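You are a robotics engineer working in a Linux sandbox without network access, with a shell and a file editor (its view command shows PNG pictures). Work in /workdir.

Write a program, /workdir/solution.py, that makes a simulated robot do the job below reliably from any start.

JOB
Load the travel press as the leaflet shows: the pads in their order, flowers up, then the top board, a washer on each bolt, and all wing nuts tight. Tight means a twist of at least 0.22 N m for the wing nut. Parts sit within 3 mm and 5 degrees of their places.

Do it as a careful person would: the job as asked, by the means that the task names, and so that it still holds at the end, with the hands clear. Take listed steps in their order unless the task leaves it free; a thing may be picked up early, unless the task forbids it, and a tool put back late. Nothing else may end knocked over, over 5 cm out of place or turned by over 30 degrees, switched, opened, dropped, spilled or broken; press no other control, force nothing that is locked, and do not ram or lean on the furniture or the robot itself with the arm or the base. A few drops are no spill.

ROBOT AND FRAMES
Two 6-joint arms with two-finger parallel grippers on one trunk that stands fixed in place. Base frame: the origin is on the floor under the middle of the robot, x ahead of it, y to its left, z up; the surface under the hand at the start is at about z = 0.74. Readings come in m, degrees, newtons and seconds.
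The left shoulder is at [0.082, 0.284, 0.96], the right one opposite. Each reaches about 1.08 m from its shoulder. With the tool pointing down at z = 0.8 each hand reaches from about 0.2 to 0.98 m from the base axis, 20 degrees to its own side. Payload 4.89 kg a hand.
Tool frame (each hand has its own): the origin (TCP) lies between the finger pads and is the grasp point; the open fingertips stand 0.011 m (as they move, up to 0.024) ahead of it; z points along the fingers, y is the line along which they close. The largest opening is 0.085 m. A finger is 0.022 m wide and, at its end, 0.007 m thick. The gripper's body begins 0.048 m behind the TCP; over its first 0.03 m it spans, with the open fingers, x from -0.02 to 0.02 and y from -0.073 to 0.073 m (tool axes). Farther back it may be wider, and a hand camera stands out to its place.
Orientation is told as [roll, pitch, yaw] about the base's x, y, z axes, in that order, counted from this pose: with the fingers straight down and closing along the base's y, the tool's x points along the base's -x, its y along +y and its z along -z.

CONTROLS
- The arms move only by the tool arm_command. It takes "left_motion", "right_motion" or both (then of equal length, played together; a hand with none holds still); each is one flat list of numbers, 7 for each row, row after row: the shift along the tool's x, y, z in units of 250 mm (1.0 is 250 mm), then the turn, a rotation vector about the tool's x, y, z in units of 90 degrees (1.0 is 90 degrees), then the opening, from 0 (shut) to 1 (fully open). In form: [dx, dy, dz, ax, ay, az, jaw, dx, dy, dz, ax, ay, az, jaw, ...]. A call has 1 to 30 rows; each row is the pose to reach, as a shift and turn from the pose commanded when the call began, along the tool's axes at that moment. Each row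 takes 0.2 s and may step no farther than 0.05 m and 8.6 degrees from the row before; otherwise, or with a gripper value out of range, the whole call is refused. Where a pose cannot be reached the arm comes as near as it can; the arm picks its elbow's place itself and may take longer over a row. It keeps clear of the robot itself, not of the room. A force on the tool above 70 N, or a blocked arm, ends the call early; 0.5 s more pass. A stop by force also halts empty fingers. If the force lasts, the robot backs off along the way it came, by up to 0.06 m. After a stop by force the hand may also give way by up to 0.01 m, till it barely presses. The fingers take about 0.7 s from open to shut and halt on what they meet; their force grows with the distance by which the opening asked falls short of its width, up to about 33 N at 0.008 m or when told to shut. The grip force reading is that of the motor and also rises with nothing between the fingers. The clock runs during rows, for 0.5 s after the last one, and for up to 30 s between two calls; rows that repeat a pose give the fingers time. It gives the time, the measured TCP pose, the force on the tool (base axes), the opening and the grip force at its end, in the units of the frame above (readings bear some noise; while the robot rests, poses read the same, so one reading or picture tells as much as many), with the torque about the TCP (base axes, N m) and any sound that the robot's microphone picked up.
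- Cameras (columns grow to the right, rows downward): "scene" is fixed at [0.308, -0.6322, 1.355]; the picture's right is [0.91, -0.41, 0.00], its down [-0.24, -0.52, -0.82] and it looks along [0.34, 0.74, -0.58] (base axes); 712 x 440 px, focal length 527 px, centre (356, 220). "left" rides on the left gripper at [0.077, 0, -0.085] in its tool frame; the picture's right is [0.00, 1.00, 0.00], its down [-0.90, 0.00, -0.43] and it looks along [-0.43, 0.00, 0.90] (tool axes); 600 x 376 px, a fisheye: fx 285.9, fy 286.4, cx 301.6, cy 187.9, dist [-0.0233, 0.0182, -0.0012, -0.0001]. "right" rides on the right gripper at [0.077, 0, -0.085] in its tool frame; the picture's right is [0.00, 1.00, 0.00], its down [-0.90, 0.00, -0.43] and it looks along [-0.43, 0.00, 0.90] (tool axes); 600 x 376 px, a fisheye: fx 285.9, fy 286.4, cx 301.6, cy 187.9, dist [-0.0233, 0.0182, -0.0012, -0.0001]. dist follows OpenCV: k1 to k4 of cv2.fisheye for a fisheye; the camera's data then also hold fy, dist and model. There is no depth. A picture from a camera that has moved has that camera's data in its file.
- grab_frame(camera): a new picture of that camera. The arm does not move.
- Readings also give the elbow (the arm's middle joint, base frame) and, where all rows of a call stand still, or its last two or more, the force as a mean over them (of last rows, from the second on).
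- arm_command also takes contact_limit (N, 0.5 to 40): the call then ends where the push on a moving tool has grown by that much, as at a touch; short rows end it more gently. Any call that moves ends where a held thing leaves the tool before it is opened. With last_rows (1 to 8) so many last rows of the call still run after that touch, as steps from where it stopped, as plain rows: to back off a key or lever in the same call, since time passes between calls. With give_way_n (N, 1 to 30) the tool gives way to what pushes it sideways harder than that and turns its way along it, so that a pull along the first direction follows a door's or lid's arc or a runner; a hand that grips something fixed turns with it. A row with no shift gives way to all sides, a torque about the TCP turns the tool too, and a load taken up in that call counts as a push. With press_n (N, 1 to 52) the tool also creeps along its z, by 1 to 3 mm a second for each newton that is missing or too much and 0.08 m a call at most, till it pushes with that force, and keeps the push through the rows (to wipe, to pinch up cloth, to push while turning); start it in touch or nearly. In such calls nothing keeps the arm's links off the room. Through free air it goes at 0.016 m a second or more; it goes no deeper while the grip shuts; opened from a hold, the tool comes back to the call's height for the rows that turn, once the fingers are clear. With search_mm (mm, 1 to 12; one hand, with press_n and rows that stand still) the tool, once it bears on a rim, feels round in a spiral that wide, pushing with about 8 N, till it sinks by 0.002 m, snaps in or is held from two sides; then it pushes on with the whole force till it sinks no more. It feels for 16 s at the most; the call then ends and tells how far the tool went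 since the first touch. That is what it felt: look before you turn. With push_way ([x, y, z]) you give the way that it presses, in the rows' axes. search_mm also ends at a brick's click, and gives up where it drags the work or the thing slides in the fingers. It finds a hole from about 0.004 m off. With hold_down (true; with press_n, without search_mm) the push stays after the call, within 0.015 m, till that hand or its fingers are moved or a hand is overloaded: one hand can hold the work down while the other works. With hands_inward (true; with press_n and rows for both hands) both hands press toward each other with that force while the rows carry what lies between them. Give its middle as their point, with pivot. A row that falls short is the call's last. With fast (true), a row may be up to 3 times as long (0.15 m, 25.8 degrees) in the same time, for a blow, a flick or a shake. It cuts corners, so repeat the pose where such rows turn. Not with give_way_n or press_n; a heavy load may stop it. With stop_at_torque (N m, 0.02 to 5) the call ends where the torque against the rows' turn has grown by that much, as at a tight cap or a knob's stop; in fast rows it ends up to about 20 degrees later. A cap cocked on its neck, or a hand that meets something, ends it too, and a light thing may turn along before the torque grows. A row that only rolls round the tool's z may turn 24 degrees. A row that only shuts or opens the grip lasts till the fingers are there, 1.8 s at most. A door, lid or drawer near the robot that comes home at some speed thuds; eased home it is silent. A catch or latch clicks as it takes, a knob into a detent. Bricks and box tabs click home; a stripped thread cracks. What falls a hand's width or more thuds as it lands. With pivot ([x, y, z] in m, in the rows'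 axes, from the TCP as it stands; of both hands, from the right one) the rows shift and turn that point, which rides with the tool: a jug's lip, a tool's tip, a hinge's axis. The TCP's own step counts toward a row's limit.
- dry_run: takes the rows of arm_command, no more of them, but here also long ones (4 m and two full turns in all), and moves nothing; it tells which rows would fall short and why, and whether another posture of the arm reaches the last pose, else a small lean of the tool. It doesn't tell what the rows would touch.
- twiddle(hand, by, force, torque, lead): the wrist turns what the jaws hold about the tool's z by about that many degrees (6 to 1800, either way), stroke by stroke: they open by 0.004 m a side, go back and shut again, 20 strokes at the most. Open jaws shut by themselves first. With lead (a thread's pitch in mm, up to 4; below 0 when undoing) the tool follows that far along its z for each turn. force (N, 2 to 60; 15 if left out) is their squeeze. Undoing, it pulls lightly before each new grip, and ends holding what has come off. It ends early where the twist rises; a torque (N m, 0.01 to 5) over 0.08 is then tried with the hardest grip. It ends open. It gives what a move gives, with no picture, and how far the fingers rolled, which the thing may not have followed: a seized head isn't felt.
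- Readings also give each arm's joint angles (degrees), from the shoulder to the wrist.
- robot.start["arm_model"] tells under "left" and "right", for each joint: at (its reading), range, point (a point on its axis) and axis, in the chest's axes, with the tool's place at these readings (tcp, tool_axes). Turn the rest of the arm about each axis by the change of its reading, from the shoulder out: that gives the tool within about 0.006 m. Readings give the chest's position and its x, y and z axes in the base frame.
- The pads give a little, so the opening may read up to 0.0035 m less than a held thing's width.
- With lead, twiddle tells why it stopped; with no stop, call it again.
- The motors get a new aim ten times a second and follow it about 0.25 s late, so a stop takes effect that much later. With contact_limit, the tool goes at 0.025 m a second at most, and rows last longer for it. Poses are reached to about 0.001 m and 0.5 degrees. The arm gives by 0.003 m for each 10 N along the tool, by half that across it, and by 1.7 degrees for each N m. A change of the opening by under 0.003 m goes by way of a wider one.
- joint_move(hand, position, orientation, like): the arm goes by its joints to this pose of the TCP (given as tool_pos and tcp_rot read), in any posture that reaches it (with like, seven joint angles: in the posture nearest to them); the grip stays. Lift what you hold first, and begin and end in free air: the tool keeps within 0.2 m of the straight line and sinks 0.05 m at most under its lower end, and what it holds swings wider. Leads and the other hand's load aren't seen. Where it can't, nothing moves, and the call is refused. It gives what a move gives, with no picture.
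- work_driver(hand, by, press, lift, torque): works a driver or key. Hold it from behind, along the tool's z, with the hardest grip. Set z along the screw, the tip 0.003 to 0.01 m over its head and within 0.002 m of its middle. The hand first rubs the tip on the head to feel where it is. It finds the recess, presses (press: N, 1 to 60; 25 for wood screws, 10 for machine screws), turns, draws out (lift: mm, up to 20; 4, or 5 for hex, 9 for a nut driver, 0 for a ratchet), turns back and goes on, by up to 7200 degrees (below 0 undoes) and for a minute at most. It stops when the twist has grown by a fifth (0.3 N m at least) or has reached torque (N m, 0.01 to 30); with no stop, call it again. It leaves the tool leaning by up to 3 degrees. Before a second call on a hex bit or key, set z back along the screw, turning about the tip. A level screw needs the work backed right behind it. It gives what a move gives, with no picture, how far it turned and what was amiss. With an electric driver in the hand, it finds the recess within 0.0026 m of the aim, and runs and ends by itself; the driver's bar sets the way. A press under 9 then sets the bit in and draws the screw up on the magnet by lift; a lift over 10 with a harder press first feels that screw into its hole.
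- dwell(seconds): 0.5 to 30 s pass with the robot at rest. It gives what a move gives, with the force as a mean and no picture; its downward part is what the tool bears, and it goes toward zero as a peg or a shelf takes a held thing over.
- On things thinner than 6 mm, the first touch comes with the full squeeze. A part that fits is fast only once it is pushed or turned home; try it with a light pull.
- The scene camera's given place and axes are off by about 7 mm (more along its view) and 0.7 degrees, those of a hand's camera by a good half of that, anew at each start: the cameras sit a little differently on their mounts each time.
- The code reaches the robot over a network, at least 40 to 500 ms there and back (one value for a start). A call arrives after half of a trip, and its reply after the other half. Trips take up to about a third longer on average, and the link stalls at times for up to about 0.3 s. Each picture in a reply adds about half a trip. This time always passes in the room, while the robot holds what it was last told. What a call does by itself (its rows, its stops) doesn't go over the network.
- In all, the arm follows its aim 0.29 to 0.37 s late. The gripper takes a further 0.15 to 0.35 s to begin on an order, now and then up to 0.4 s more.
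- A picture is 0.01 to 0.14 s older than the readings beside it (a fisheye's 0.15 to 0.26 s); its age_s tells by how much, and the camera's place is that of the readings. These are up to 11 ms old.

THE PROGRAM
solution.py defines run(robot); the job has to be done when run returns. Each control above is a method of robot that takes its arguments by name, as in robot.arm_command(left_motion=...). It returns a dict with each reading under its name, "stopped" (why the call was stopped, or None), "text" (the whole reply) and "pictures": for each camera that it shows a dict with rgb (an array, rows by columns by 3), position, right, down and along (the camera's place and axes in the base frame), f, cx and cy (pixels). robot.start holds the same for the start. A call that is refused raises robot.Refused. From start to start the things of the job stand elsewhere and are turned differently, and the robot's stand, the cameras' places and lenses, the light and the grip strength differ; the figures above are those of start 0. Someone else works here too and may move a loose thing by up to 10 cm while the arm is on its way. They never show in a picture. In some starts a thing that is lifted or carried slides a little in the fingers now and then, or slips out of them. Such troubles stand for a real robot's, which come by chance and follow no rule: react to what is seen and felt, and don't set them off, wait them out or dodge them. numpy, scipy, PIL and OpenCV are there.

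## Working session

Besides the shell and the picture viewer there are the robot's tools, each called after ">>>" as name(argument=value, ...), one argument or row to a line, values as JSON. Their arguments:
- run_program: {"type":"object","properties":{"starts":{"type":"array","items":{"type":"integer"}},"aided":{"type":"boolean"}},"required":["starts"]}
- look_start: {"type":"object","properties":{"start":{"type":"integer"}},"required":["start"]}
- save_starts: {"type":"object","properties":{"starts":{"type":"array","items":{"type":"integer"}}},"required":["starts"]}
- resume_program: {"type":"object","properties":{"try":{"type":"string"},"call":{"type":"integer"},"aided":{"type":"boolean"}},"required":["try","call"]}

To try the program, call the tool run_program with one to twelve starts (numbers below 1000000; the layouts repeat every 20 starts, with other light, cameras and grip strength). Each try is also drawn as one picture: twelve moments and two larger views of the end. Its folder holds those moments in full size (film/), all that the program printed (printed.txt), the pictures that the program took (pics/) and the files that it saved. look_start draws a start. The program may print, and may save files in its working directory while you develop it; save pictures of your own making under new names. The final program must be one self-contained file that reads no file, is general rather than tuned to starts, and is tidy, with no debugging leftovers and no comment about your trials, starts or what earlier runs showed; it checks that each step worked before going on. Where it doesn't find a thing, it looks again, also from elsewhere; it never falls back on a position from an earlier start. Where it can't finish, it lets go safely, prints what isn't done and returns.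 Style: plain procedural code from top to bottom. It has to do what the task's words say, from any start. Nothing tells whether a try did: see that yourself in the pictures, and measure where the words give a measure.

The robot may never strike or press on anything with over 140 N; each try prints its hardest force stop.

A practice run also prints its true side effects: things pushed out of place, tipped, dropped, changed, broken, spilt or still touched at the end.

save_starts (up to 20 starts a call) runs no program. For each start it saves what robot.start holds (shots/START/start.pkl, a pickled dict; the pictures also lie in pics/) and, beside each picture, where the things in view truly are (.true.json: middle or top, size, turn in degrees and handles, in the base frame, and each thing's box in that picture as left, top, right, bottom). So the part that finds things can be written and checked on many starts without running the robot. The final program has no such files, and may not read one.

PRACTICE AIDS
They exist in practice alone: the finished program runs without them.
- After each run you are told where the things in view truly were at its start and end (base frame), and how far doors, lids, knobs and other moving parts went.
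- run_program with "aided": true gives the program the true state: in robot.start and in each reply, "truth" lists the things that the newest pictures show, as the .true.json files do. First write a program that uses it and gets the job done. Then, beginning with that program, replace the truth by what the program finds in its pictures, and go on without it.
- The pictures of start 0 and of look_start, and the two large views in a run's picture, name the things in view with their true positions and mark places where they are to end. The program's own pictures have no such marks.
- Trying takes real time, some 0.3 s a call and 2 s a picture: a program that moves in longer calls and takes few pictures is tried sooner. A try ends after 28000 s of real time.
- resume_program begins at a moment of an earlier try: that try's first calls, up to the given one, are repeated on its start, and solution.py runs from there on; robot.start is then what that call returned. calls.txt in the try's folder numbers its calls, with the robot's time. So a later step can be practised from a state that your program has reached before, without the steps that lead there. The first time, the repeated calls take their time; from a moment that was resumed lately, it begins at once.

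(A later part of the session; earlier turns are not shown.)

>>> run_program(
  starts=[112,113],
  aided=true,
)

```text
start 112: the program ran to its end; ended at 320 s after 182 calls; force stops 0; side effects: none; picture: runs/031_start112/film.png
truly, at the start (base frame, m): green blotting pad middle [0.577, 0.3, 0.775], turned -87.0 degrees; yellow blotting pad middle [0.42, 0.455, 0.775], turned -94.0 degrees; pink blotting pad middle [0.577, 0.455, 0.775], turned -88.0 degrees; blue blotting pad middle [0.42, 0.3, 0.775], turned -92.0 degrees; white blotting pad middle [0.577, -0.215, 0.775], turned -86.0 degrees; travel press top middle [0.57, -0.055, 0.765], turned -90.0 degrees; washer middle [0.448, -0.02, 0.758], turned -90.0 degrees; washer middle [0.448, -0.086, 0.758], turned -90.0 degrees; washer middle [0.448, -0.152, 0.758], turned -90.0 degrees; washer middle [0.448, -0.218, 0.758], turned -90.0 degrees; wing nut middle [0.344, 0.022, 0.759], turned 158.0 degrees; wing nut middle [0.343, 0.107, 0.759], turned -109.0 degrees; wing nut middle [0.534, -0.325, 0.747], turned -3.0 degrees; wing nut middle [0.502, -0.238, 0.759], turned -110.0 degrees; travel press leaflet middle [0.801, 0.046, 0.873], turned -93.0 degrees; travel press work board middle [0.502, 0.12, 0.756], turned -90.0 degrees
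truly, at the end (base frame, m): green blotting pad middle [0.577, 0.3, 0.775], turned -87.0 degrees; yellow blotting pad middle [0.42, 0.455, 0.775], turned -94.0 degrees; pink blotting pad middle [0.577, 0.455, 0.775], turned -88.0 degrees; blue blotting pad middle [0.42, 0.3, 0.775], turned -92.0 degrees; white blotting pad middle [0.577, -0.215, 0.775], turned -86.0 degrees; travel press top middle [0.57, -0.055, 0.765], turned -90.0 degrees; washer middle [0.448, -0.02, 0.758], turned -90.0 degrees; washer middle [0.448, -0.086, 0.758], turned -90.0 degrees; washer middle [0.448, -0.152, 0.758], turned -90.0 degrees; washer middle [0.448, -0.218, 0.758], turned -90.0 degrees; wing nut middle [0.344, 0.022, 0.759], turned 158.0 degrees; wing nut middle [0.343, 0.107, 0.759], turned -109.0 degrees; wing nut middle [0.538, -0.36, 0.746], turned -2.0 degrees; wing nut middle [0.502, -0.238, 0.759], turned -110.0 degrees; flower t-shirt middle [0.844, -0.359, 0.772], its own corners (two of the hem, then the upper outer ends) [[0.923, -0.355, 0.741], [0.851, -0.363, 0.741], [0.795, -0.261, 0.741], [0.899, -0.436, 0.741]], the middle of its top edge [0.76, -0.336, 0.745], 21% lying open; travel press leaflet middle [0.801, 0.046, 0.873], turned -93.0 degrees
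B 0.57 tilt 90 roll 16 shut 0.0383 5.3 13.3 lifted 0.0383 (array([ 0.534, -0.325,  0.767]), -3.0, 90)
B 0.41 tilt 115 roll 6 shut 0.0394 6.3 21.3 lifted 0.0394 (array([ 0.536, -0.331,  0.764]), -7.0, 117)
C 0.43 tilt 116 roll 4 shut 0.039 3.8 12.2 lifted 0.039 (array([ 0.536, -0.332,  0.765]), -7.0, 117)
E 0.42 tilt 116 roll 5 shut 0.0394 6.0 21.3 lifted 0.0394 (array([ 0.536, -0.334,  0.765]), -8.0, 115)
G 0.44 tilt 116 roll 4 shut 0.0395 4.1 21.1 lifted 0.0339 (array([ 0.539, -0.356,  0.746]), -2.0, 118)
S 0.42 tilt 115 roll -1 shut 0.0385 6.1 42.2 lifted 0.0385 (array([ 0.538, -0.356,  0.765]), -2.0, 116)
A 0.42 tilt 115 roll -1 shut 0.0388 5.8 43.2 lifted 0.0388 (array([ 0.539, -0.356,  0.766]), -2.0, 117)
A 0.43 tilt 116 roll -1 shut 0.039 5.5 43.4 lifted 0.039 (array([ 0.539, -0.358,  0.764]), -2.0, 117)
B 0.43 tilt 116 roll 1 shut 0.0394 6.4 21.4 lifted 0.0394 (array([ 0.538, -0.36 ,  0.765]), -2.0, 117)

start 113: the program ran to its end; ended at 193 s after 128 calls; force stops 0; side effects: none; picture: runs/031_start113/film.png
truly, at the start (base frame, m): green blotting pad middle [0.62, 0.267, 0.775], turned -42.0 degrees; yellow blotting pad middle [0.4, 0.265, 0.775], turned -49.0 degrees; pink blotting pad middle [0.511, 0.376, 0.775], turned -43.0 degrees; blue blotting pad middle [0.509, 0.156, 0.775], turned -47.0 degrees; white blotting pad middle [0.984, -0.098, 0.775], turned -41.0 degrees; travel press top middle [0.866, 0.011, 0.765], turned -45.0 degrees; washer middle [0.755, -0.051, 0.758], turned -45.0 degrees; washer middle [0.802, -0.098, 0.758], turned -45.0 degrees; washer middle [0.849, -0.144, 0.758], turned -45.0 degrees; washer middle [0.895, -0.191, 0.758], turned -45.0 degrees; wing nut middle [0.895, -0.303, 0.759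], turned -52.0 degrees; wing nut middle [1.012, -0.212, 0.75], turned 45.0 degrees; wing nut middle [0.74, -0.213, 0.747], turned -71.0 degrees; wing nut middle [0.931, -0.228, 0.759], turned 144.0 degrees; travel press work board middle [0.694, 0.086, 0.756], turned -45.0 degrees; travel press base middle [0.694, 0.086, 0.777], turned -45.0 degrees
truly, at the end (base frame, m): green blotting pad middle [0.62, 0.267, 0.775], turned -42.0 degrees; yellow blotting pad middle [0.4, 0.265, 0.775], turned -49.0 degrees; pink blotting pad middle [0.511, 0.376, 0.775], turned -43.0 degrees; blue blotting pad middle [0.509, 0.156, 0.775], turned -47.0 degrees; white blotting pad middle [0.984, -0.098, 0.775], turned -41.0 degrees; travel press top middle [0.866, 0.011, 0.765], turned -45.0 degrees; washer middle [0.755, -0.051, 0.758], turned -45.0 degrees; washer middle [0.802, -0.098, 0.758], turned -45.0 degrees; washer middle [0.849, -0.144, 0.758], turned -45.0 degrees; washer middle [0.895, -0.191, 0.758], turned -45.0 degrees; wing nut middle [0.895, -0.303, 0.759], turned -52.0 degrees; wing nut middle [1.012, -0.212, 0.75], turned 45.0 degrees; wing nut middle [0.735, -0.214, 0.746], turned -67.0 degrees; wing nut middle [0.931, -0.228, 0.759], turned 144.0 degrees; travel press base middle [0.694, 0.086, 0.777], turned -45.0 degrees; travel press work board middle [0.694, 0.086, 0.756], turned -45.0 degrees
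B 0.56 tilt 91 roll -15 shut 0.0345 2.2 1.4 lifted 0.0345 (array([ 0.741, -0.215,  0.747]), -70.0, 90)
C 0.53 tilt 93 roll -15 shut 0.0364 1.5 0.2 lifted 0.0364 (array([ 0.741, -0.215,  0.747]), -69.0, 90)
E 0.53 tilt 93 roll -15 shut 0.0385 2.3 14.8 lifted 0.0385 (array([ 0.741, -0.213,  0.766]), -71.0, 91)
G 0.53 tilt 93 roll -15 shut 0.0382 2.5 14.9 lifted 0.0382 (array([ 0.742, -0.214,  0.766]), -71.0, 90)
S 0.52 tilt 117 roll -1 shut 0.0392 2.3 37.5 lifted 0.0392 (array([ 0.736, -0.213,  0.766]), -66.0, 116)
A 0.52 tilt 117 roll -1 shut 0.0391 2.3 38.3 lifted 0.0391 (array([ 0.736, -0.214,  0.765]), -67.0, 115)
A 0.52 tilt 117 roll -1 shut 0.039 2.3 38.5 lifted 0.039 (array([ 0.735, -0.214,  0.765]), -67.0, 116)
B 0.5 tilt 117 roll 0 shut 0.0385 2.7 18.3 lifted 0.0385 (array([ 0.735, -0.214,  0.766]), -67.0, 116)
```

```bash
cd /workdir && cat src/e_room.py src/h_parts.py src/y_run.py
```

```text
# ---------------------------------------------------------------- room to move and to look

def bolt_top(corner):
    return outer(flat(kit["press"], BOLT_HEIGHT), [BOLT_SPAN * corner[0], BOLT_SPAN * corner[1], 0])


def blocks():
    """What stands on the mat, as (name, place, half sizes, lowest, highest)."""
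    yaw, press = kit["mat"][2], kit["press"]
    rail = outer(flat(kit["mat"]), [MAT_HALF[0] - RAIL_HALF, 0, 0])
    found = [("rail", (*rail[:2], yaw), (RAIL_HALF, MAT_HALF[1]), -1, STAND_HEIGHT),
             ("press", press, (BOARD_HALF,) * 2, -1, kit["stack"])]
    found += [("bolt", (*bolt_top(corner)[:2], press[2]), (BOLT_RADIUS,) * 2, -1, BOLT_HEIGHT) for corner in CORNERS]
    found += [("stand", place, (STAND_HALF,) * 2, -1, STAND_HEIGHT) for place in kit["stands"].values()]
    found += [("strip", (*spot[:2], yaw), (0.017, 0.006), -1, STRIP_HEIGHT) for spot in kit["strips"]]
    found += [("washer", (*spot[:2], yaw), (WASHER_RADIUS,) * 2, -1, 0.01) for spot in kit["washers"]]
    found += [("nut", (*spot[:2], yaw), (0.015, 0.015), -1, ground(spot) + NUT_HEIGHT) for spot in kit["nuts"]]
    for name, (place, height) in kit["sheets"].items():
        found.append((name, place, (BOARD_HALF if name == "top" else PAD_HALF,) * 2, -1, height))
        if name == "top":
            found.append(("handle", place, HANDLE_HALF, height, height + HANDLE_HEIGHT))
    return found


def off_mat(points):
    """How far outside the mat points lie."""
    return (np.abs(inner(flat(kit["mat"]), points)[..., :2]) - MAT_HALF).max(axis=-1)


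def ground(points):
    return np.where(off_mat(points) < 0.002, 0, -MAT_THICK)


def floors(point, reach=0.02):
    """The heights of the surfaces on which a small part near a point may lie."""
    point = flat([*point[:2], 0])[0]
    tops = [high for name, place, half, _, high in blocks() if name in ("press", "stand")
            and (np.abs(inner(flat(place), point)[:2]) - half).max() < reach]
    return tops + [0.0] * bool(off_mat(point) < reach) + [-MAT_THICK] * bool(off_mat(point) > -reach)


def gaps_to_room(points):
    """How far points are from the leaflet that leans back behind the mat, and from the furniture beyond its far corners."""
    x, y, z = np.moveaxis(inner(flat(kit["mat"]), points), -1, 0)
    return np.minimum(MAT_HALF[0] + 0.065 + 0.45 * z - x, np.maximum(MAT_HALF[0] + 0.02 - x, MAT_HALF[1] + 0.2 - np.abs(y)))


def gaps_to_things(points, but=()):
    """How far points are from the things on the mat and round it."""
    gaps = gaps_to_room(points)
    for name, place, half, low, high in blocks():
        if name not in but:
            middle = flat(place, (low + high) / 2)
            gaps = np.minimum(gaps, (np.abs(inner(middle, points)) - [*half, (high - low) / 2]).max(axis=-1))
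    return gaps


def free_ground(view, points):
    """Where points lie near the mat with no known thing on them or in the way of the camera."""
    rays = unit(view["pose"][0] - points)
    hidden = [gaps_to_things(points + rays * way, ("strip",)) < 0.003 for way in np.arange(0, 0.08, 0.008)]
    return ~np.any(hidden, axis=0) & (off_mat(points) < 0.14) & (gaps_to_room(points) > 0.05)


def clearance(hand, pose, jaw, but=()):
    """The least gap between an arm and the things; below zero if it is out of reach or in the mat or the table."""
    if not reachable(hand, pose):
        return -1.0
    fingers, balls = outer(pose, np.concatenate(gripper_pieces(jaw))), arm_points(hand, pose)[4:12]
    points = np.concatenate([fingers, balls])
    radius = 0.06 * (np.arange(len(points)) >= len(fingers))
    if (points[:, 2] - radius < kit["level"] + ground(points)).any():
        return -1.0
    return (gaps_to_things(points, but) - radius).min()


def hands_for(point):
    """Both hands, the nearer one first."""
    return sorted(SIDE, key=lambda hand: -SIDE[hand] * inner(flat(kit["mat"]), [*point[:2], 0])[1])


def camera_poses(hand, spot, height, facing, lean, avoid):
    """Tool poses that bring a hand's camera to a height over a spot, the handiest first."""
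    others = list(avoid) + [arms[OTHER[hand]]["pose"]] * busy(OTHER[hand])
    for more, turn in sorted(itertools.product((0, 20, 35), range(-160, 181, 20)), key=lambda c: 4 * c[0] + abs(c[1])):
        rot = rz(facing + turn) @ ry(max(lean, more)) @ DOWN
        pose = flat([*spot[:2], 0], height)[0] - rot @ LENS, rot
        if clearance(hand, pose, OPEN) > 0.015 and all(hands_apart(hand, pose, other) > 0.15 for other in others):
            yield pose


def picture(hand):
    call("dwell", seconds=0.5)
    return make_view(call("grab_frame", camera=hand)["pictures"][hand], hand)


def look(hands, spot, height, facing=None, lean=0, avoid=()):
    """A picture from a height over a spot, by the first of the hands that gets there; or None."""
    for hand in hands:
        now = bearing(-arms[hand]["pose"][1][:, 0])
        for pose in itertools.islice(camera_poses(hand, spot, height, now if facing is None else facing, lean, avoid), 6):
            jaw = None if arms[hand]["load"] else OPEN
            if allowed(hand, way_to(hand, pose, jaw)):
                travel(hand, pose, jaw)
                return picture(hand)
    return None


def look_near(hands, spot, height, **options):
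    """Like look, but from farther aside and higher up if need be."""
    view = look(hands, spot, height, **options)
    for back, turn in itertools.product((0.04, 0.08, 0.13, 0.2), (0, 70, -70)):
        facing = bearing(spot[:2] - shoulder(hands[0])[:2]) - SIDE[hands[0]] * turn
        view = view or look(hands, spot[:2] - rz(facing)[:2, 0] * back, height + 0.4 * back, **dict(options, facing=facing))
    if not view:
        raise Mishap("no camera gets near enough")
    return view


def look_down(place):
    """A picture of a pad or a board from right above."""
    hands = hands_for(place)
    return look_near(hands, place, 0.25, facing=-SIDE[hands[0]] * 20, lean=15)


def look_round(spot, height):
    """Three pictures of a spot from different places."""
    views = [look_near(hands_for(spot), spot, height + 0.01, facing=kit["mat"][2], lean=10)]
    hand, eye = views[0]["hand"], views[0]["pose"][0]
    facing = bearing(-arms[hand]["pose"][1][:, 0])
    return views + [look_near([hand], eye + rz(facing) @ [-1, side, 0] * 0.37 * height, height, facing=facing, lean=10)
                    for side in (1, -1)]


# ---------------------------------------------------------------- the top board and the washers

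def upright(point, yaw):
    return np.array(point, float), rz(yaw) @ DOWN


def strain(hand, pose):
    """How far a pose turns the last joint from its middle."""
    return abs(lean_and_yaw(hand, pose)[3] - posture(hand, pose)[2])


def first_allowed(choices):
    """The first (hand, pose, later pose) that the robot itself finds in reach."""
    for hand, pose, later in itertools.islice(choices, 25):
        if allowed(hand, way_to(hand, pose)) and allowed(hand, way_to(hand, later)):
            return hand, pose, later
    raise Mishap("no hand finds room to take it")


def come_down(hand, pose, jaw, to_floor=False):
    """Bring the open fingers down round a part, to a pose or on from there till they touch."""
    travel(hand, raised(pose, 0.024), jaw, 0.12)
    centre(hand, pose[0])
    touched = sink(hand, 0.024 - 0.004 * to_floor, 0.004, 4)
    if to_floor and not touched:
        centre(hand, pose[0])
        touched = sink(hand, 0.008, 0.0012)
    if touched and measured(hand)[0][2] > pose[0][2] + 0.003:
        raise Mishap("the fingers met something on the way down")
    if not to_floor:
        centre(hand, pose[0], (1, 1, not touched))


def pick_up(hand, pose, jaw, width, to_floor=False):
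    """Take a part at a tool pose and lift it clear. Gives the pose at which the fingers shut."""
    come_down(hand, pose, jaw, to_floor)
    grasp(hand, width)
    shut = measured(hand)
    arms[hand]["way back"] = [shut, (None, None, jaw)]
    shift(hand, UP * 0.03, step=0.01)
    return shut


def hover(hand, pose):
    """Bring a part to a pose just over the bolts."""
    travel(hand, raised(pose, 0.016), height=0.115)
    centre(hand, pose[0])
    if sink(hand, 0.016, 0.004):
        raise Mishap("it met something over the press")


def seat(hand, aim, depth, enough, spacing, pecks=12):
    """Lower the held part over a bolt, feeling round for it; at the aim the part would just touch the bolt."""
    centre(hand, aim)
    trim = (arms[hand]["pose"][0] - aim) * [1, 1, 0]
    for number in range(pecks):
        goal = aim + rz(137.5 * number)[:, 0] * spacing * np.sqrt(max(0, number - 1))
        if number:
            hop(hand, goal + trim)
        sink(hand, arms[hand]["pose"][0][2] - aim[2] + depth, 0.0012)
        if measured(hand)[0][2] < aim[2] - enough:
            arms[hand]["way back"] = []
            return
        trim += 0.4 * (goal - measured(hand)[0]) * [1, 1, 0]
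    raise Mishap("it does not go over the bolt")


def hop(hand, point):
    """Rise a little and move over a point."""
    above = [0, 0, max(point[2], measured(hand)[0][2]) + 0.0025]
    play(hand, rows_along(hand, [(spot * [1, 1, 0] + above, None, None) for spot in (arms[hand]["pose"][0], point)], 0.003))


def measure_top(hand, within):
    """The pose of the top board in the fingers, told by its holes in the hand's own camera."""
    view, tool = picture(hand), measured(hand)
    holes = joined([placed((np.array([*corner, 0]) * BOLT_SPAN, np.eye(3)), circle(0.005, 24)) for corner in CORNERS])
    best = None, 0
    for aside, tilt in itertools.product((0, 0.005, -0.005), (0, 6, -6, 12, -12)):
        if best[1] < 0.8:
            guess = chain(tool, (within[0] + [aside, 0, 0], ry(tilt) @ within[1]))
            best = max(best, fit_shape([view], lambda toward: holes, guess, [0.001, 0.003, 0.003, 4, 0.3, 0.5], (10, 5, 3, 2)),
                       key=lambda each: each[1])
    log("top in hand", brief(relative(chain(tool, within), best[0])), best[1])
    if best[1] < 0.55:
        raise Mishap("its holes do not show")
    return relative(tool, best[0])


def fit_top(face):
    """Take the top board by its handle and lower it over the bolts."""
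    reach = 0.003 + tip(0)

    def choices():
        for turn, hand, side in itertools.product((0, 180, 90, -90), hands_for(face[0]), (90, -90)):
            pose = chain(face, upright(UP * reach, -SIDE[hand] * side))
            later = upright(flat(kit["press"], PRESS_HEIGHT + reach)[0], kit["press"][2] + turn - SIDE[hand] * side)
            if clearance(hand, pose, 0.04, ("top", "handle")) > 0 and reachable(hand, later):
                yield hand, pose, later

    def aim():
        return chain(flat(kit["press"] + [0, 0, turn], BOLT_HEIGHT + TOP_THICK), inverse(within))

    hand, pose, later = first_allowed(choices())
    within = relative(pick_up(hand, pose, 0.04, 2 * HANDLE_HALF[0]), face)
    turn = round(wrap(bearing(chain(later, within)[1][:, 0]) - kit["press"][2]) / 90) * 90
    shift(hand, UP * 0.05, step=0.02)
    locate_press([OTHER[hand]])
    travel(hand, raised(aim(), 0.021), height=0.115)
    within = measure_top(hand, within)
    move(hand, *raised(aim(), 0.021), step=0.004, turn=3)
    sink(hand, 0.016, 0.004)
    seat(hand, aim()[0], 0.008, 0.005, 0.0006)
    sink(hand, 0.022, 0.003, 6)
    if measured(hand)[0][2] > aim()[0][2] - (BOLT_HEIGHT - kit["stack"]) + 0.004:
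        play(hand, [(*arms[hand]["pose"], 0.0)] * 10, press_n=8)
    release(hand, 0.02)
    shift(hand, UP * 0.04)


def lay_top():
    face = locate_sheet("top")
    if not in_press(face, TOP_THICK):
        fit_top(face)
    check_layer("top", TOP_THICK)


def locate_bolts(hand):
    return locate_press([hand, OTHER[hand]], height=0.22, facing=kit["press"][2])


def feel_bolt(hand, corner, yaw, shape, within, thickness):
    """The TCP's position at which a held washer or nut is right over a bolt and just touches it.

    The part may have slid in the fingers. A touch of its rim on the bolt tells its height, and the camera the rest.
    """
    rot = upright(within, yaw)[1]
    aim = bolt_top(corner) + UP * thickness / 2 - rot @ within
    hover(hand, (aim + rot[:, 1] * 0.0065 + UP * 0.005, rot))
    if not sink(hand, 0.012, 0.0012):
        raise Mishap("the bolt is not where it was seen")
    view, tool = picture(hand), measured(hand)
    expected = outer(tool, within + [0, 0, tool[0][2] - aim[2]])
    score, pose = match_shape([view], shape, [tool[1] @ ry(tilt) @ DOWN for tilt in (0, 6, -6)], expected, 0.006, 0.0003)[0]
    slid = inner((expected, tool[1]), pose[0])
    log("in hand", round(score, 2), slid, round(tool[0][2] - aim[2], 4), round(tilt_of(pose[1])), within)
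    aim = np.array([*aim[:2], tool[0][2]]) - rot[:, 0] * slid[0] * (abs(slid[0]) > 0.0008 and abs(slid[1]) < 0.001)
    hop(hand, aim)
    return aim


def search_metal():
    """Look at the press, over the mat and round it for washers and nuts."""
    views = [locate_bolts("left")]
    note_metal(views + [overview(x, y, 0.31) for x, y in ((0.06, 0.28), (-0.1, 0.3), (-0.1, 0.05), (0.08, 0.05), (0.08, -0.2),
                                                         (-0.12, -0.2), (-0.1, -0.42), (0.08, -0.42))])


def locate_part(kind, see, least):
    """Find the next loose washer or nut, strike it from the list, and give its pose."""
    for search in (False, True):
        if search:
            search_metal()
        others = [spot for other in ("washers", "nuts") if other != kind and search for spot in kit[other]]
        for about in kit[kind] + others:
            score, pose = see(look_round(about, 0.16 + max(floors(about))), about)
            for each in ("washers", "nuts") if score > least else (kind,):
                kit[each] = [spot for spot in kit[each] if spot is not about]
            if score > least:
                return pose
    raise Mishap(f"no more {kind} are in sight")


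def grip_at(point, yaw, lean, low, width):
    """The tool pose whose fingers shut round a point, with their lowest corner at a height."""
    rot = rz(yaw) @ ry(lean) @ DOWN
    sine, cosine = abs(np.sin(np.radians(lean))), np.cos(np.radians(lean))
    inset = np.clip((point[2] - low) / (sine + cosine), 0.004, 0.011)
    along = (point[2] - low - inset * sine) / cosine
    return point - rot @ [(inset - 0.011) * np.sign(lean), 0, tip(width) - along], rot


def floor_under(pose):
    """The z of the surface on which a small part lies."""
    return kit["level"] + max([floor for floor in floors(pose[0], 0.003) if kit["level"] + floor < pose[0][2] + 0.002], default=-MAT_THICK)


def free_spots(hand):
    """Points on the mat with much room round them that a hand can reach."""
    spots = [outer(flat(kit["mat"]), [x, y, 0]) for y in np.arange(-0.36, 0.38, 0.02) for x in np.arange(-0.12, 0.1, 0.02)]
    spots = np.array([spot for spot in spots if all(reachable(hand, upright(spot + UP * 0.03, yaw)) for yaw in (-60, 60))])
    return spots[np.argsort(0.05 * length(spots[:, :2]) - np.minimum(0.06, gaps_to_things(spots + UP * 0.004)))]
< truncated lines 327-350 >
...       poses = [upright(spot + back * behind + UP * tip(jaw), bearing(back) + flip) for spot in (*spots[::15], spots[-1])]
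            if off_mat(spots[-1]) > 0.002 and gaps_to_things(spots[-1]) > 0.03 and all(clearance(hand, pose, jaw) > 0 for pose in poses):
                yield hand, poses[0], poses[-1]

    if floor_under(washer) != kit["level"]:
        raise Mishap("a washer lies flat where the fingers cannot get it up")
    hand, pose, later = first_allowed(choices())
    come_down(hand, pose, jaw, True)
    way = later[0] - pose[0]
    shift(hand, way, step=0.005, contact_limit=3)
    kit["washers"].insert(0, measured(hand)[0] + unit(way) * behind - UP * tip(jaw))
    shift(hand, UP * 0.03 - unit(way) * 0.005, step=0.005)


def rack_washer(washer):
    """Take a washer that leans on something and lay it on a free strip."""
    strip = max(kit["strips"], key=lambda spot: gaps_to_things(spot, ("strip",)))
    low, downhill = floor_under(washer) + 0.0005, bearing(washer[1][:, 2])

    def choices():
        for room, hand, turn, aside, flip in itertools.product((0.001, -0.003, -0.02), hands_for(washer[0]), (0, 180),
                                                               (0, 0.005, -0.005, 0.009, -0.009), (0, 180)):
            position, rot = grip_at(washer[0], downhill + turn, 0, low, 2 * WASHER_RADIUS)
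            pose, later = (position + rot[:, 0] * aside, rot), rz(kit["mat"][2] + flip) @ DOWN
            middle = flat([*strip[:2], 0], STRIP_HEIGHT + washer[0][2] - low)[0]
            if clearance(hand, pose, WASHER_JAW, ("press",)) > room:
                yield hand, pose, (middle - later @ inner(pose, washer[0]), later)

    put_aside("washers", washer, choices(), lambda pose: WASHER_JAW, True)


def take_washer(corner):
    """Lift the next washer off its strip; a fallen one is first put back. Gives the hand and the washer's place in it."""
    def choices():
        for room, hand, turn in itertools.product((0.001, -0.004, -0.02), hands_for(washer[0]), (0, 180, 15, -15)):
            pose = grip_at(washer[0], kit["mat"][2] + turn, 0, washer[0][2] - 0.004, 2 * WASHER_RADIUS)
            if clearance(hand, pose, WASHER_JAW, ("strip",)) > room:
                yield hand, pose, upright(bolt_top(corner) + UP * 0.02, kit["press"][2])

    for _ in range(5):
        washer = locate_part("washers", see_washer, 0.5)
        if tilt_of(washer[1]) > 12:
            rack_washer(washer)
        elif washer[0][2] < floor_under(washer) + 0.005:
            tip_washer(washer)
        else:
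            hand, pose, _ = first_allowed(choices())
            return hand, inner(pick_up(hand, pose, WASHER_JAW, 2 * WASHER_RADIUS), washer[0]) * [1, 0, 1]
    raise Mishap("the washer does not stay on its strip")


def lay_washer(corner):
    hand, within = take_washer(corner)
    seat(hand, feel_bolt(hand, corner, kit["press"][2], washer_edges, within, WASHER_THICK), 0.008, 0.004, 0.0005)
    release(hand)
    view = locate_bolts(hand)
    score = rings(view, bolt_top(corner) + UP * (PRESS_HEIGHT + 0.001 - BOLT_HEIGHT), 0.002)[0][0]
    log("washer on", score)
    if score < 0.42:
        raise Mishap("the washer is not on its bolt")
    kit["washered"].append(corner)
    see_press(view)


# ---------------------------------------------------------------- the wing nuts

def stand_nut(nut):
    """Move a nut that lies, leans or is hard to get at to a free spot: upright if there is room, else turned toward a hand."""
    lying, floor, wings = tilt_of(nut[1]) > 50, floor_under(nut), bearing(nut[1][:, 1])
    low = floor + (0.0005 if lying else 0.003)
    tips = outer(nut, [0, 0, 0.005]) - UP * abs(nut[1][2, 1]) * NUT_SPAN / 2
    spots = {hand: free_spots(hand) for hand in SIDE}

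    def righting():
        for hand, lean, flip in itertools.product(hands_for(nut[0]), (0, 15, -15, 25, -25, 40, -40), (90, -90)):
            pose = grip_at(tips, wings + flip, lean, low, NUT_SPAN)
            within = relative(pose, nut)
            needed = np.degrees(np.arctan2(within[1][0, 2], -within[1][2, 2]))
            if abs(needed) > 84 or clearance(hand, pose, NUT_SPAN + 0.01, ("press",) * (floor > kit["level"] + 0.03)) < 0.001:
                continue
            rots = [rz(yaw) @ ry(np.clip(needed, -65, 65)) @ DOWN for yaw in (0, 45, -45, 90, -90, 135, -135)]
            laters = ((spot + UP * NUT_HEIGHT / 2 - rot @ within[0], rot) for spot in spots[hand][:4] for rot in rots)
            laters = (later for later in laters if clearance(hand, raised(later, 0.007), NUT_SPAN + 0.016) > 0.005)
            yield from ((hand, pose, later) for later in itertools.islice(laters, 2))

    def shifting():
        for room, across, hand, lean, lowest, flip, aside in itertools.product(
                (0.001, -0.005), (90, 0) if lying else (0, 90), hands_for(nut[0]), (0, -25, 25),
                sorted({low, max(low, kit["level"] + 0.001)}), (0, 180), (0, 0.005, -0.005)):
            position, rot = grip_at(tips if across else nut[0], wings + across + flip, lean, lowest, NUT_HEIGHT)
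            pose = position + rot[:, 0] * aside, rot
            if not (lean and aside) and clearance(hand, pose, jaw(pose)) > room:
                spot = spots[hand][0]
                handy = rz((kit["mat"][2] + 135 * SIDE[hands_for(spot)[0]] - bearing(nut[1][:, 2])) * lying)
                yield hand, pose, chain((spot, handy), (pose[0] - [*nut[0][:2], floor], rot))

    def jaw(pose):
        return 0.01 + (NUT_SPAN if abs(pose[1][:, 1] @ nut[1][:, 1]) > 0.7 else NUT_HEIGHT)

    put_aside("nuts", nut, itertools.chain(itertools.islice(righting(), 10), shifting()), jaw, lying)


def rolling(row, angle, pace=23):
    """Rows that roll the tool about its own axis, clockwise from above."""
    count = int(np.ceil(abs(angle) / pace))
    return [(row[0], row[1] @ rz(angle * (step + 1) / count), row[2]) for step in range(count)]


def turn_nut(hand, angle, pace, **options):
    return play(hand, rolling((*arms[hand]["pose"], 0.0), angle, pace), **options)


def take_anew(hand, width):
    """Let a nut go, roll back by half a turn and shut the fingers on it again."""
    arms[hand]["load"] = None
    rows = [(*arms[hand]["pose"], NUT_SPAN + 0.011)]
    rows += rolling(rows[0], -179.9)
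    play(hand, rows + [rows[-1], (*rows[-1][:2], 0.0)])
    arms[hand]["load"] = width
    if not holds(hand):
        release(hand)
        raise Mishap("the fingers lost the nut's wings")


def take_nut():
    """Lift the next nut by its wing tips, after standing it up if need be. Gives the hand and the nut's place in it."""
    for _ in range(5):
        nut = locate_part("nuts", see_nut, 0.38)
        floor = floor_under(nut)
        grips = [grip_at(nut[0], bearing(nut[1][:, 1]) + flip, 0, floor + low, NUT_SPAN) for low in (0.006, 0.0105) for flip in (90, -90)]
        for hand in hands_for(nut[0]) if tilt_of(nut[1]) < 8 else []:
            for pose in sorted(grips, key=lambda pose: pose[0][2] + 1e-5 * strain(hand, pose)):
                if clearance(hand, pose, NUT_SPAN + 0.01) > 0 and allowed(hand, way_to(hand, pose)):
                    shut = pick_up(hand, pose, NUT_SPAN + 0.01, NUT_SPAN)
                    return hand, inner(shut, [*nut[0][:2], floor + NUT_HEIGHT / 2]) * [1, 0, 1]
        stand_nut(nut)
    raise Mishap("the nut does not stand up")


def start_nut(corner):
    hand, within = take_nut()
    yaw = posture(hand, upright(bolt_top(corner), 0))[2] + 140
    seat(hand, feel_bolt(hand, corner, yaw, nut_edges, within, NUT_HEIGHT), 0.004, 0.0011, 0.0008, 5)
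    for _ in range(2):
        lower = (*raised(arms[hand]["pose"], -PITCH / 2), 0.0)
        play(hand, [lower] + rolling(lower, 130, 15))
    for _ in range(8):
        take_anew(hand, NUT_SPAN)
        lower = (*raised(arms[hand]["pose"], -PITCH / 2), 0.0)
        play(hand, [lower] + rolling(lower, 179.9))
    release(hand)
    shift(hand, UP * 0.025, step=0.012)
    see_nut_on_bolt(hand, corner)
    locate_bolts(hand)


def see_nut_on_bolt(hand, corner):
    about = bolt_top(corner) + UP * 0.002
    for facing in (40, 0, 80):
        view = look_near([hand], about, BOLT_HEIGHT + 0.16, facing=-SIDE[hand] * facing)
        score, pose = match_shape([view], nut_edges, [rz(yaw) for yaw in range(0, 180, 3)], about, 0.02, 0.0005)[0]
        log("nut on", score, pose[0] - about)
        if score > 0.36:
            return fit_shape([view], nut_edges, pose, [0.002, 0.002, 1e-6, 1, 1, 4])[0]
    raise Mishap("the nut is not on its bolt")


def brace_press(hand):
    """Set a hand's shut fingers beside a corner of the base, so that it cannot turn with the other hand's nuts."""
    side, press = SIDE[hand], flat(kit["press"])
    outward = press[1][:, 0] * side
    working = [upright(bolt_top((x, -side)) + UP * 0.02, yaw) for x in (1, -1) for yaw in (-90, 0, 90)]

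    def choices():
        for (lean, roll), swing in itertools.product(((48, 90), (48, -90), (36, 0), (30, 0)), (45, 60, 75)):
            rot = rz(kit["press"][2] - 90 * side - swing) @ ry(-lean) @ rz(roll * side) @ DOWN
            tips = fingertips((0, rot))
            spot = outer(press, [side * BOARD_HALF, side * BOLT_SPAN, 0.002 - tips[:, 2].min()])
            pose = spot - tips[np.argmin(tips @ outward)] * [1, 1, 0] + outward * 0.007, rot
            if clearance(hand, pose, 0) > 0.004 and all(hands_apart(hand, pose, other) > 0.125 for other in working):
                yield hand, pose, pose

    _, pose, _ = first_allowed(choices())
    travel(hand, raised(pose, 0.07), 0.0)
    centre(hand, pose[0])
    if sink(hand, 0.07, 0.005, 4) and measured(hand)[0][2] > pose[0][2] + 0.005:
        raise Mishap("the fingers met something beside the press")
    arms[hand].update({"bracing": True, "way back": [(*pose, None)]})


def fingertips(pose):
    return outer(pose, np.concatenate(gripper_pieces(0)[0:4:3]))


def square_press(hand, corner, yaw):
    """Push the base with the bracing fingers till it has a yaw, about the nut that the other hand holds."""
    outward = rz(yaw)[:, 0] * SIDE[hand]
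    edge = measured(OTHER[hand])[0] @ outward + BOARD_HALF - SIDE[hand] * corner[0] * BOLT_SPAN
    gap = (fingertips(arms[hand]["pose"]) @ outward).min() - edge
    shift(hand, -outward * np.clip(gap + 0.0015, 0, 0.02), step=0.002)


def feels_tight(hand):
    """Turn a nut on in small steps while it resists, and tell whether it bore the twist that counts as tight."""
    twists = [0.0]
    for _ in range(35):
        turn_nut(hand, 1.8, 2)
        twists.append(rig[hand + "_ft_torque"][2])
        if twists[-1] < 0.1 or np.mean(twists[-2:]) >= TIGHT:
            return twists[-1] >= 0.1
    raise Mishap("the press turns with the nut")


def tighten_nut(corner, yaw):
    """Run a nut down and turn it tight, gripped by its boss. Gives the angle by which it turned."""
    hand = "left" if corner[1] > 0 else "right"
    if not busy(OTHER[hand]):
        let_go(hand)
        locate_press([hand, OTHER[hand]])
        brace_press(OTHER[hand])
    nut = see_nut_on_bolt(hand, corner)
    spot = flat([*nut[0][:2], 0], PRESS_HEIGHT + 0.004 + tip(0))[0]
    heading = posture(hand, upright(spot, 0))[2]
    roll = 60 + wrap(bearing(nut[1][:, 1]) - BOSS_FLAT - heading - 60, 180)
    come_down(hand, upright(spot, heading + roll), 0.032)
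    grasp(hand, 2 * BOSS_RADIUS)
    square_press(OTHER[hand], corner, yaw)
    for _ in range(40):
        stroke = lean_and_yaw(hand, arms[hand]["pose"])[3] - heading + 70
        if stroke < 5:
            take_anew(hand, 2 * BOSS_RADIUS)
            roll += 180
        elif turn_nut(hand, stroke, 2 if corner in kit["snug"] else 12, stop_at_torque=0.18) and feels_tight(hand):
            angle = heading + roll - lean_and_yaw(hand, measured(hand))[3]
            log("turned", corner, angle)
            kit["snug"].append(corner)
            release(hand, 0.02)
            shift(hand, UP * 0.03, step=0.015)
            return angle
    raise Mishap("a nut does not get tight")


def tighten_nuts():
    """Go round the nuts till all four are found tight one after the other, since tightening one can ease another."""
    yaw, firm = kit["press"][2], 0
    for corner in CORNERS * 5:
        firm = firm + 1 if tighten_nut(corner, yaw) < 16 else 0
        if firm == len(CORNERS):
            return
    raise Mishap("the nuts do not stay tight")


# ---------------------------------------------------------------- the job

def let_go(hand):
    """Put back what a hand holds, or else set it down, and draw the hand up."""
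    way, bracing = arms[hand]["way back"], arms[hand]["bracing"]
    arms[hand].update({"way back": [], "bracing": False})
    if bracing:
        play(hand, rows_along(hand, way, 0.004))
    elif arms[hand]["load"] and way:
        travel(hand, raised(way[0], 0.02), height=0.21)
        sink(hand, 0.02, 0.003)
        arms[hand]["load"] = None
        play(hand, rows_along(hand, way[1:], 0.006))
    elif arms[hand]["load"]:
        sink(hand, arms[hand]["pose"][0][2] - kit["level"], 0.005)
        release(hand)
    if arms[hand]["pose"][0][2] < kit["level"] + 0.13:
        move(hand, flat([*arms[hand]["pose"][0][:2], 0], 0.135)[0], step=0.02)


def withdraw(hand):
    let_go(hand)
    if gap_between(arms[hand]["pose"], rest_pose(hand)) > 0.02:
        travel(hand, rest_pose(hand), OPEN)


def attempt(step, *arguments, tries=6):
    """Do a step, and after a mishap do it anew. Gives the last mishap if it never worked."""
    for _ in range(tries):
        try:
            step(*arguments)
            return None
        except (Mishap, ValueError, IndexError, cv2.error) as mishap:
            reason = str(mishap)
            print(step.__name__, *arguments, "-", reason)
        for way_out, hand in itertools.product((let_go, withdraw), [*SIDE, *SIDE]):
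            try:
                way_out(hand)
            except Mishap as mishap:
                print("letting go -", mishap)
        if step in (lay_washer, start_nut):
            kit.update(washers=[], nuts=[])
    return reason


def run(robot):
    rig.update(robot.start, robot=robot)
    kit["level"] = TABLE_ABOUT + MAT_THICK
    for hand in SIDE:
        arms[hand] = {"pose": measured(hand), "jaw": OPEN, "doubt": np.zeros(3), "lens": np.zeros(6),
                      "load": None, "way back": [], "bracing": False}
    steps = [("the survey", survey)] + [(f"the {name} pad", lay_pad, name) for name in PAD_ORDER]
    steps += [("the top board", lay_top)]
    for part, step in (("washer", lay_washer), ("nut", start_nut)):
        steps += [(f"{part} {number + 1}", step, corner) for number, corner in enumerate(CORNERS)]
    steps += [("tightening", tighten_nuts)]
    for number, (_, *step) in enumerate(steps):
        reason = attempt(*step)
        if reason:
            print(f"Not done ({reason}):", ", ".join(each[0] for each in steps[number:]))
            break
    for hand in SIDE:
        attempt(withdraw, hand)
```

```bash
cd /workdir && cat lg.sh && ls runs/031_start113 runs/031_start113/pics | head -50 && sh lg.sh 031_start113 1 75 200
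```

```text
# lg.sh run from to  : log without travel lines
awk -v a="^STEP $2 " -v b="^STEP $3 " '$0~a{p=1} $0~b{p=0} p' /workdir/runs/$1/log.txt | awk '($0 !~ /travel|make_room/ || $0 ~ />>/) && ($0 !~ /PIC/ || $0 ~ /\|/)' | cut -c1-${4:-200}
runs/031_start113:
calls.txt
film
film.png
log.txt
pics
printed.txt
s001_right_look_round.pkl
s002_right_look_round.pkl
s003_right_look_round.pkl
s004_right_look_round.pkl
s005_right_look_round.pkl
s006_right_look_round.pkl
s007_right_look_round.pkl
s008_right_look_round.pkl
s009_right_look_round.pkl
s010_right_look_round.pkl
s011_right_look_round.pkl
s012_right_look_round.pkl
solution.py

runs/031_start113/pics:
000_left.json
000_left.png
000_right.json
000_right.png
000_scene.json
000_scene.png
004_right.json
004_right.png
009_right.json
009_right.png
014_right.json
014_right.png
031_right.json
031_right.png
035_right.json
035_right.png
040_right.json
040_right.png
082_right.json
082_right.png
087_right.json
087_right.png
091_right.json
091_right.png
133_right.json
133_right.png
137_right.json
137_right.png
```

```bash
cd /workdir && sed -n 188,222p src/h_parts.py; cat src/z_dev.py
```

```text
def free_spots(hand):
    """Points on the mat with much room round them that a hand can reach."""
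    spots = [outer(flat(kit["mat"]), [x, y, 0]) for y in np.arange(-0.36, 0.38, 0.02) for x in np.arange(-0.12, 0.1, 0.02)]
    spots = np.array([spot for spot in spots if all(reachable(hand, upright(spot + UP * 0.03, yaw)) for yaw in (-60, 60))])
    return spots[np.argsort(0.05 * length(spots[:, :2]) - np.minimum(0.06, gaps_to_things(spots + UP * 0.004)))]


def put_aside(kind, part, choices, jaw, to_floor):
    """Take a part in the first allowed way and set it down at that way's later pose."""
    hand, pose, later = first_allowed(choices)
    log("aside", hand, brief(pose), brief(later))
    within = relative(pick_up(hand, pose, jaw(pose), None, to_floor), part)
    travel(hand, raised(later, 0.02))
    sink(hand, 0.022, 0.002)
    kit[kind].insert(0, outer(measured(hand), within[0]))
    release(hand, 0.016)
    shift(hand, UP * 0.04, step=0.01)


def tip_washer(washer):
    """Push a washer that lies too flat to pinch half over the mat's edge, where it tips up; the fingers serve as a fork."""
    jaw, behind = 0.01, 0.022

    def choices():
        for swing, hand, flip in itertools.product(sorted(range(-120, 121, 5), key=abs), hands_for(washer[0]), (0, 180)):
            back = rz(kit["mat"][2] + swing)[:, 0]
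            spots = flat([*washer[0][:2], 0], 0.0005)[0] - np.arange(-0.003, 0.35, 0.001)[:, None] * back
            spots = spots[off_mat(spots) < 0.004]
            poses = [upright(spot + back * behind + UP * tip(jaw), bearing(back) + flip) for spot in (*spots[::15], spots[-1])]
            if off_mat(spots[-1]) > 0.002 and gaps_to_things(spots[-1]) > 0.03 and all(clearance(hand, pose, jaw) > 0 for pose in poses):
                yield hand, poses[0], poses[-1]

    if floor_under(washer) != kit["level"]:
        raise Mishap("a washer lies flat where the fingers cannot get it up")
    hand, pose, later = first_allowed(choices())


# ---- dev
import pickle, sys, time, traceback, copy
np.set_printoptions(precision=4, suppress=True, linewidth=220)
LOG = open('log.txt', 'w'); DEV = dict(n=0, calls=0, seen=set())
def log(*a):
    LOG.write(' '.join(str(x) for x in a) + '\n'); LOG.flush()
def where():
    f = sys._getframe(2); out = []
    while f and f.f_code.co_name not in ('run', 'attempt'):
        if f.f_code.co_name not in ('play', 'move', 'shift', 'w', 'call'): out.append(f.f_code.co_name)
        f = f.f_back
    return '/'.join(out[::-1])
_call = call
def call(control, **a):
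    r = _call(control, **a); DEV['calls'] += 1
    ch = []
    for t in r.get('truth') or []:
        if 'yaw' not in t: continue
        key = (t['name'], tuple(t['centre']), t['yaw'], t['tilt'])
        if key not in DEV['seen']:
            DEV['seen'].add(key); ch.append(f"{t['name'][:5] if 'press' not in t['name'] else t['name'][13:17]}{[round(x*1000) for x in t['centre']]}{t['yaw']:.0f},{t['tilt']}".replace(' ', ''))
    w = where(); ch = '| ' + ' '.join(ch) if ch else ''
    if control == 'grab_frame':
        DEV['n'] += 1; c = a['camera']
        name = f"s{DEV['n']:03d}_{c}_{[x for x in w.split('/') if x not in ('picture','look','look_near','overview','<listcomp>','<genexpr>')][-1]}.pkl"
        pickle.dump(dict(pic=r['pictures'][c], cam=c, r={k: v for k, v in rig.items() if k not in ('pictures', 'robot', 'truth')}, truth=r.get('truth'), kit=kit, arms=arms), open(name, 'wb'))
        log(DEV['calls'], 'PIC', name, ch)
    elif control == 'dry_run':
        if 'short' in r['text']: log(DEV['calls'], 'DRY', w, r['text'][:230].replace('\n', ' '))
    elif control != 'dwell' or ch or 'picture' not in w:
        h = DEV['h'] = 'left' if 'left_motion' in a else 'right' if 'right_motion' in a else DEV.get('h', 'right')
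        ex = [l[:110] for l in r['text'].split('\n') if not l.startswith(('time_s', 'left_', 'right_', 'chest', 'left joints allow', 'right joints allow'))]
        ex = ['TOUCH' if 'force on the tool changed by as much' in l else l for l in ex]
        log(DEV['calls'], r['time_s'], w, h[0], *[str(x).replace(' ', '') for x in ([round(x * 1000, 1) for x in r[h + '_tool_pos']], r[h + '_tcp_rot'], r[h + '_force'])], 'T', r[h + '_ft_torque'][2], 'o', round(r[h + '_opening'] * 1000, 1), r[h + '_gripper_force'], ('>> ' + ' ; '.join(ex)) if ex else '', ch)
    return r
def brief(x):
    if isinstance(x, dict): return 'view' if 'rgb' in x else {k: brief(v) for k, v in x.items()}
    if isinstance(x, (list, tuple)): return [brief(v) for v in x]
    if isinstance(x, np.ndarray): return Rotation.from_matrix(x).as_euler('xyz', degrees=True).round(1).tolist() if x.shape == (3, 3) else x.round(4).tolist()
    return round(float(x), 4) if isinstance(x, (float, np.floating)) else x
def spy(name, after=None):
    if name not in globals(): return
    f = globals()[name]
    def w(*a, **k):
        t = time.process_time(); r = f(*a, **k)
        log('   =', name, brief(r), brief(after(*a)) if after else '', f'{time.process_time()-t:.1f}s'); return r
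    w.__name__ = name; globals()[name] = w
for _n in 'choose_hold see_nut see_washer locate_sheet feel_bolt'.split(): spy(_n)
spy('calibrate', lambda h, v, s: arms[h]['lens']); spy('measure_hold', lambda v, h: [h['offset'], h['depth'], h['swing']])
spy('see_press', lambda v: kit['press']); spy('note_metal', lambda v: [kit['washers'], kit['nuts']])
_attempt = attempt
def attempt(step, *a, **k):
    DEV['step'] = DEV.get('step', 0) + 1
    if RESUME:
        st = DEV['st'] = DEV.get('st') or min(map(pickle.loads, RESUME), key=lambda st: abs(st.get('time', rig['time_s']) - rig['time_s']) + sum(gap_between(st['arms'][h]['pose'], measured(h)) for h in SIDE))
        if DEV['step'] < st['step']: return None
        if DEV['step'] == st['step']: kit.update(snug=[]); kit.update(st['kit']); arms.update(st['arms']); DEV['calls'] = st.get('calls', 0)
    if DEV['step'] > LAST: return None
    now = call('dwell', seconds=0.5)['time_s']
    log('STEP', DEV['step'], step.__name__, a[:1], 'call', DEV['calls'])
    pickle.dump(dict(step=DEV['step'], kit=kit, arms=arms, time=now, calls=DEV['calls']), open(f"step{DEV['step']:02d}.st", 'wb'))
    return _attempt(step, *a, **k)
_print = print
def print(*a): _print(*a); log('PRINT', *a)
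```

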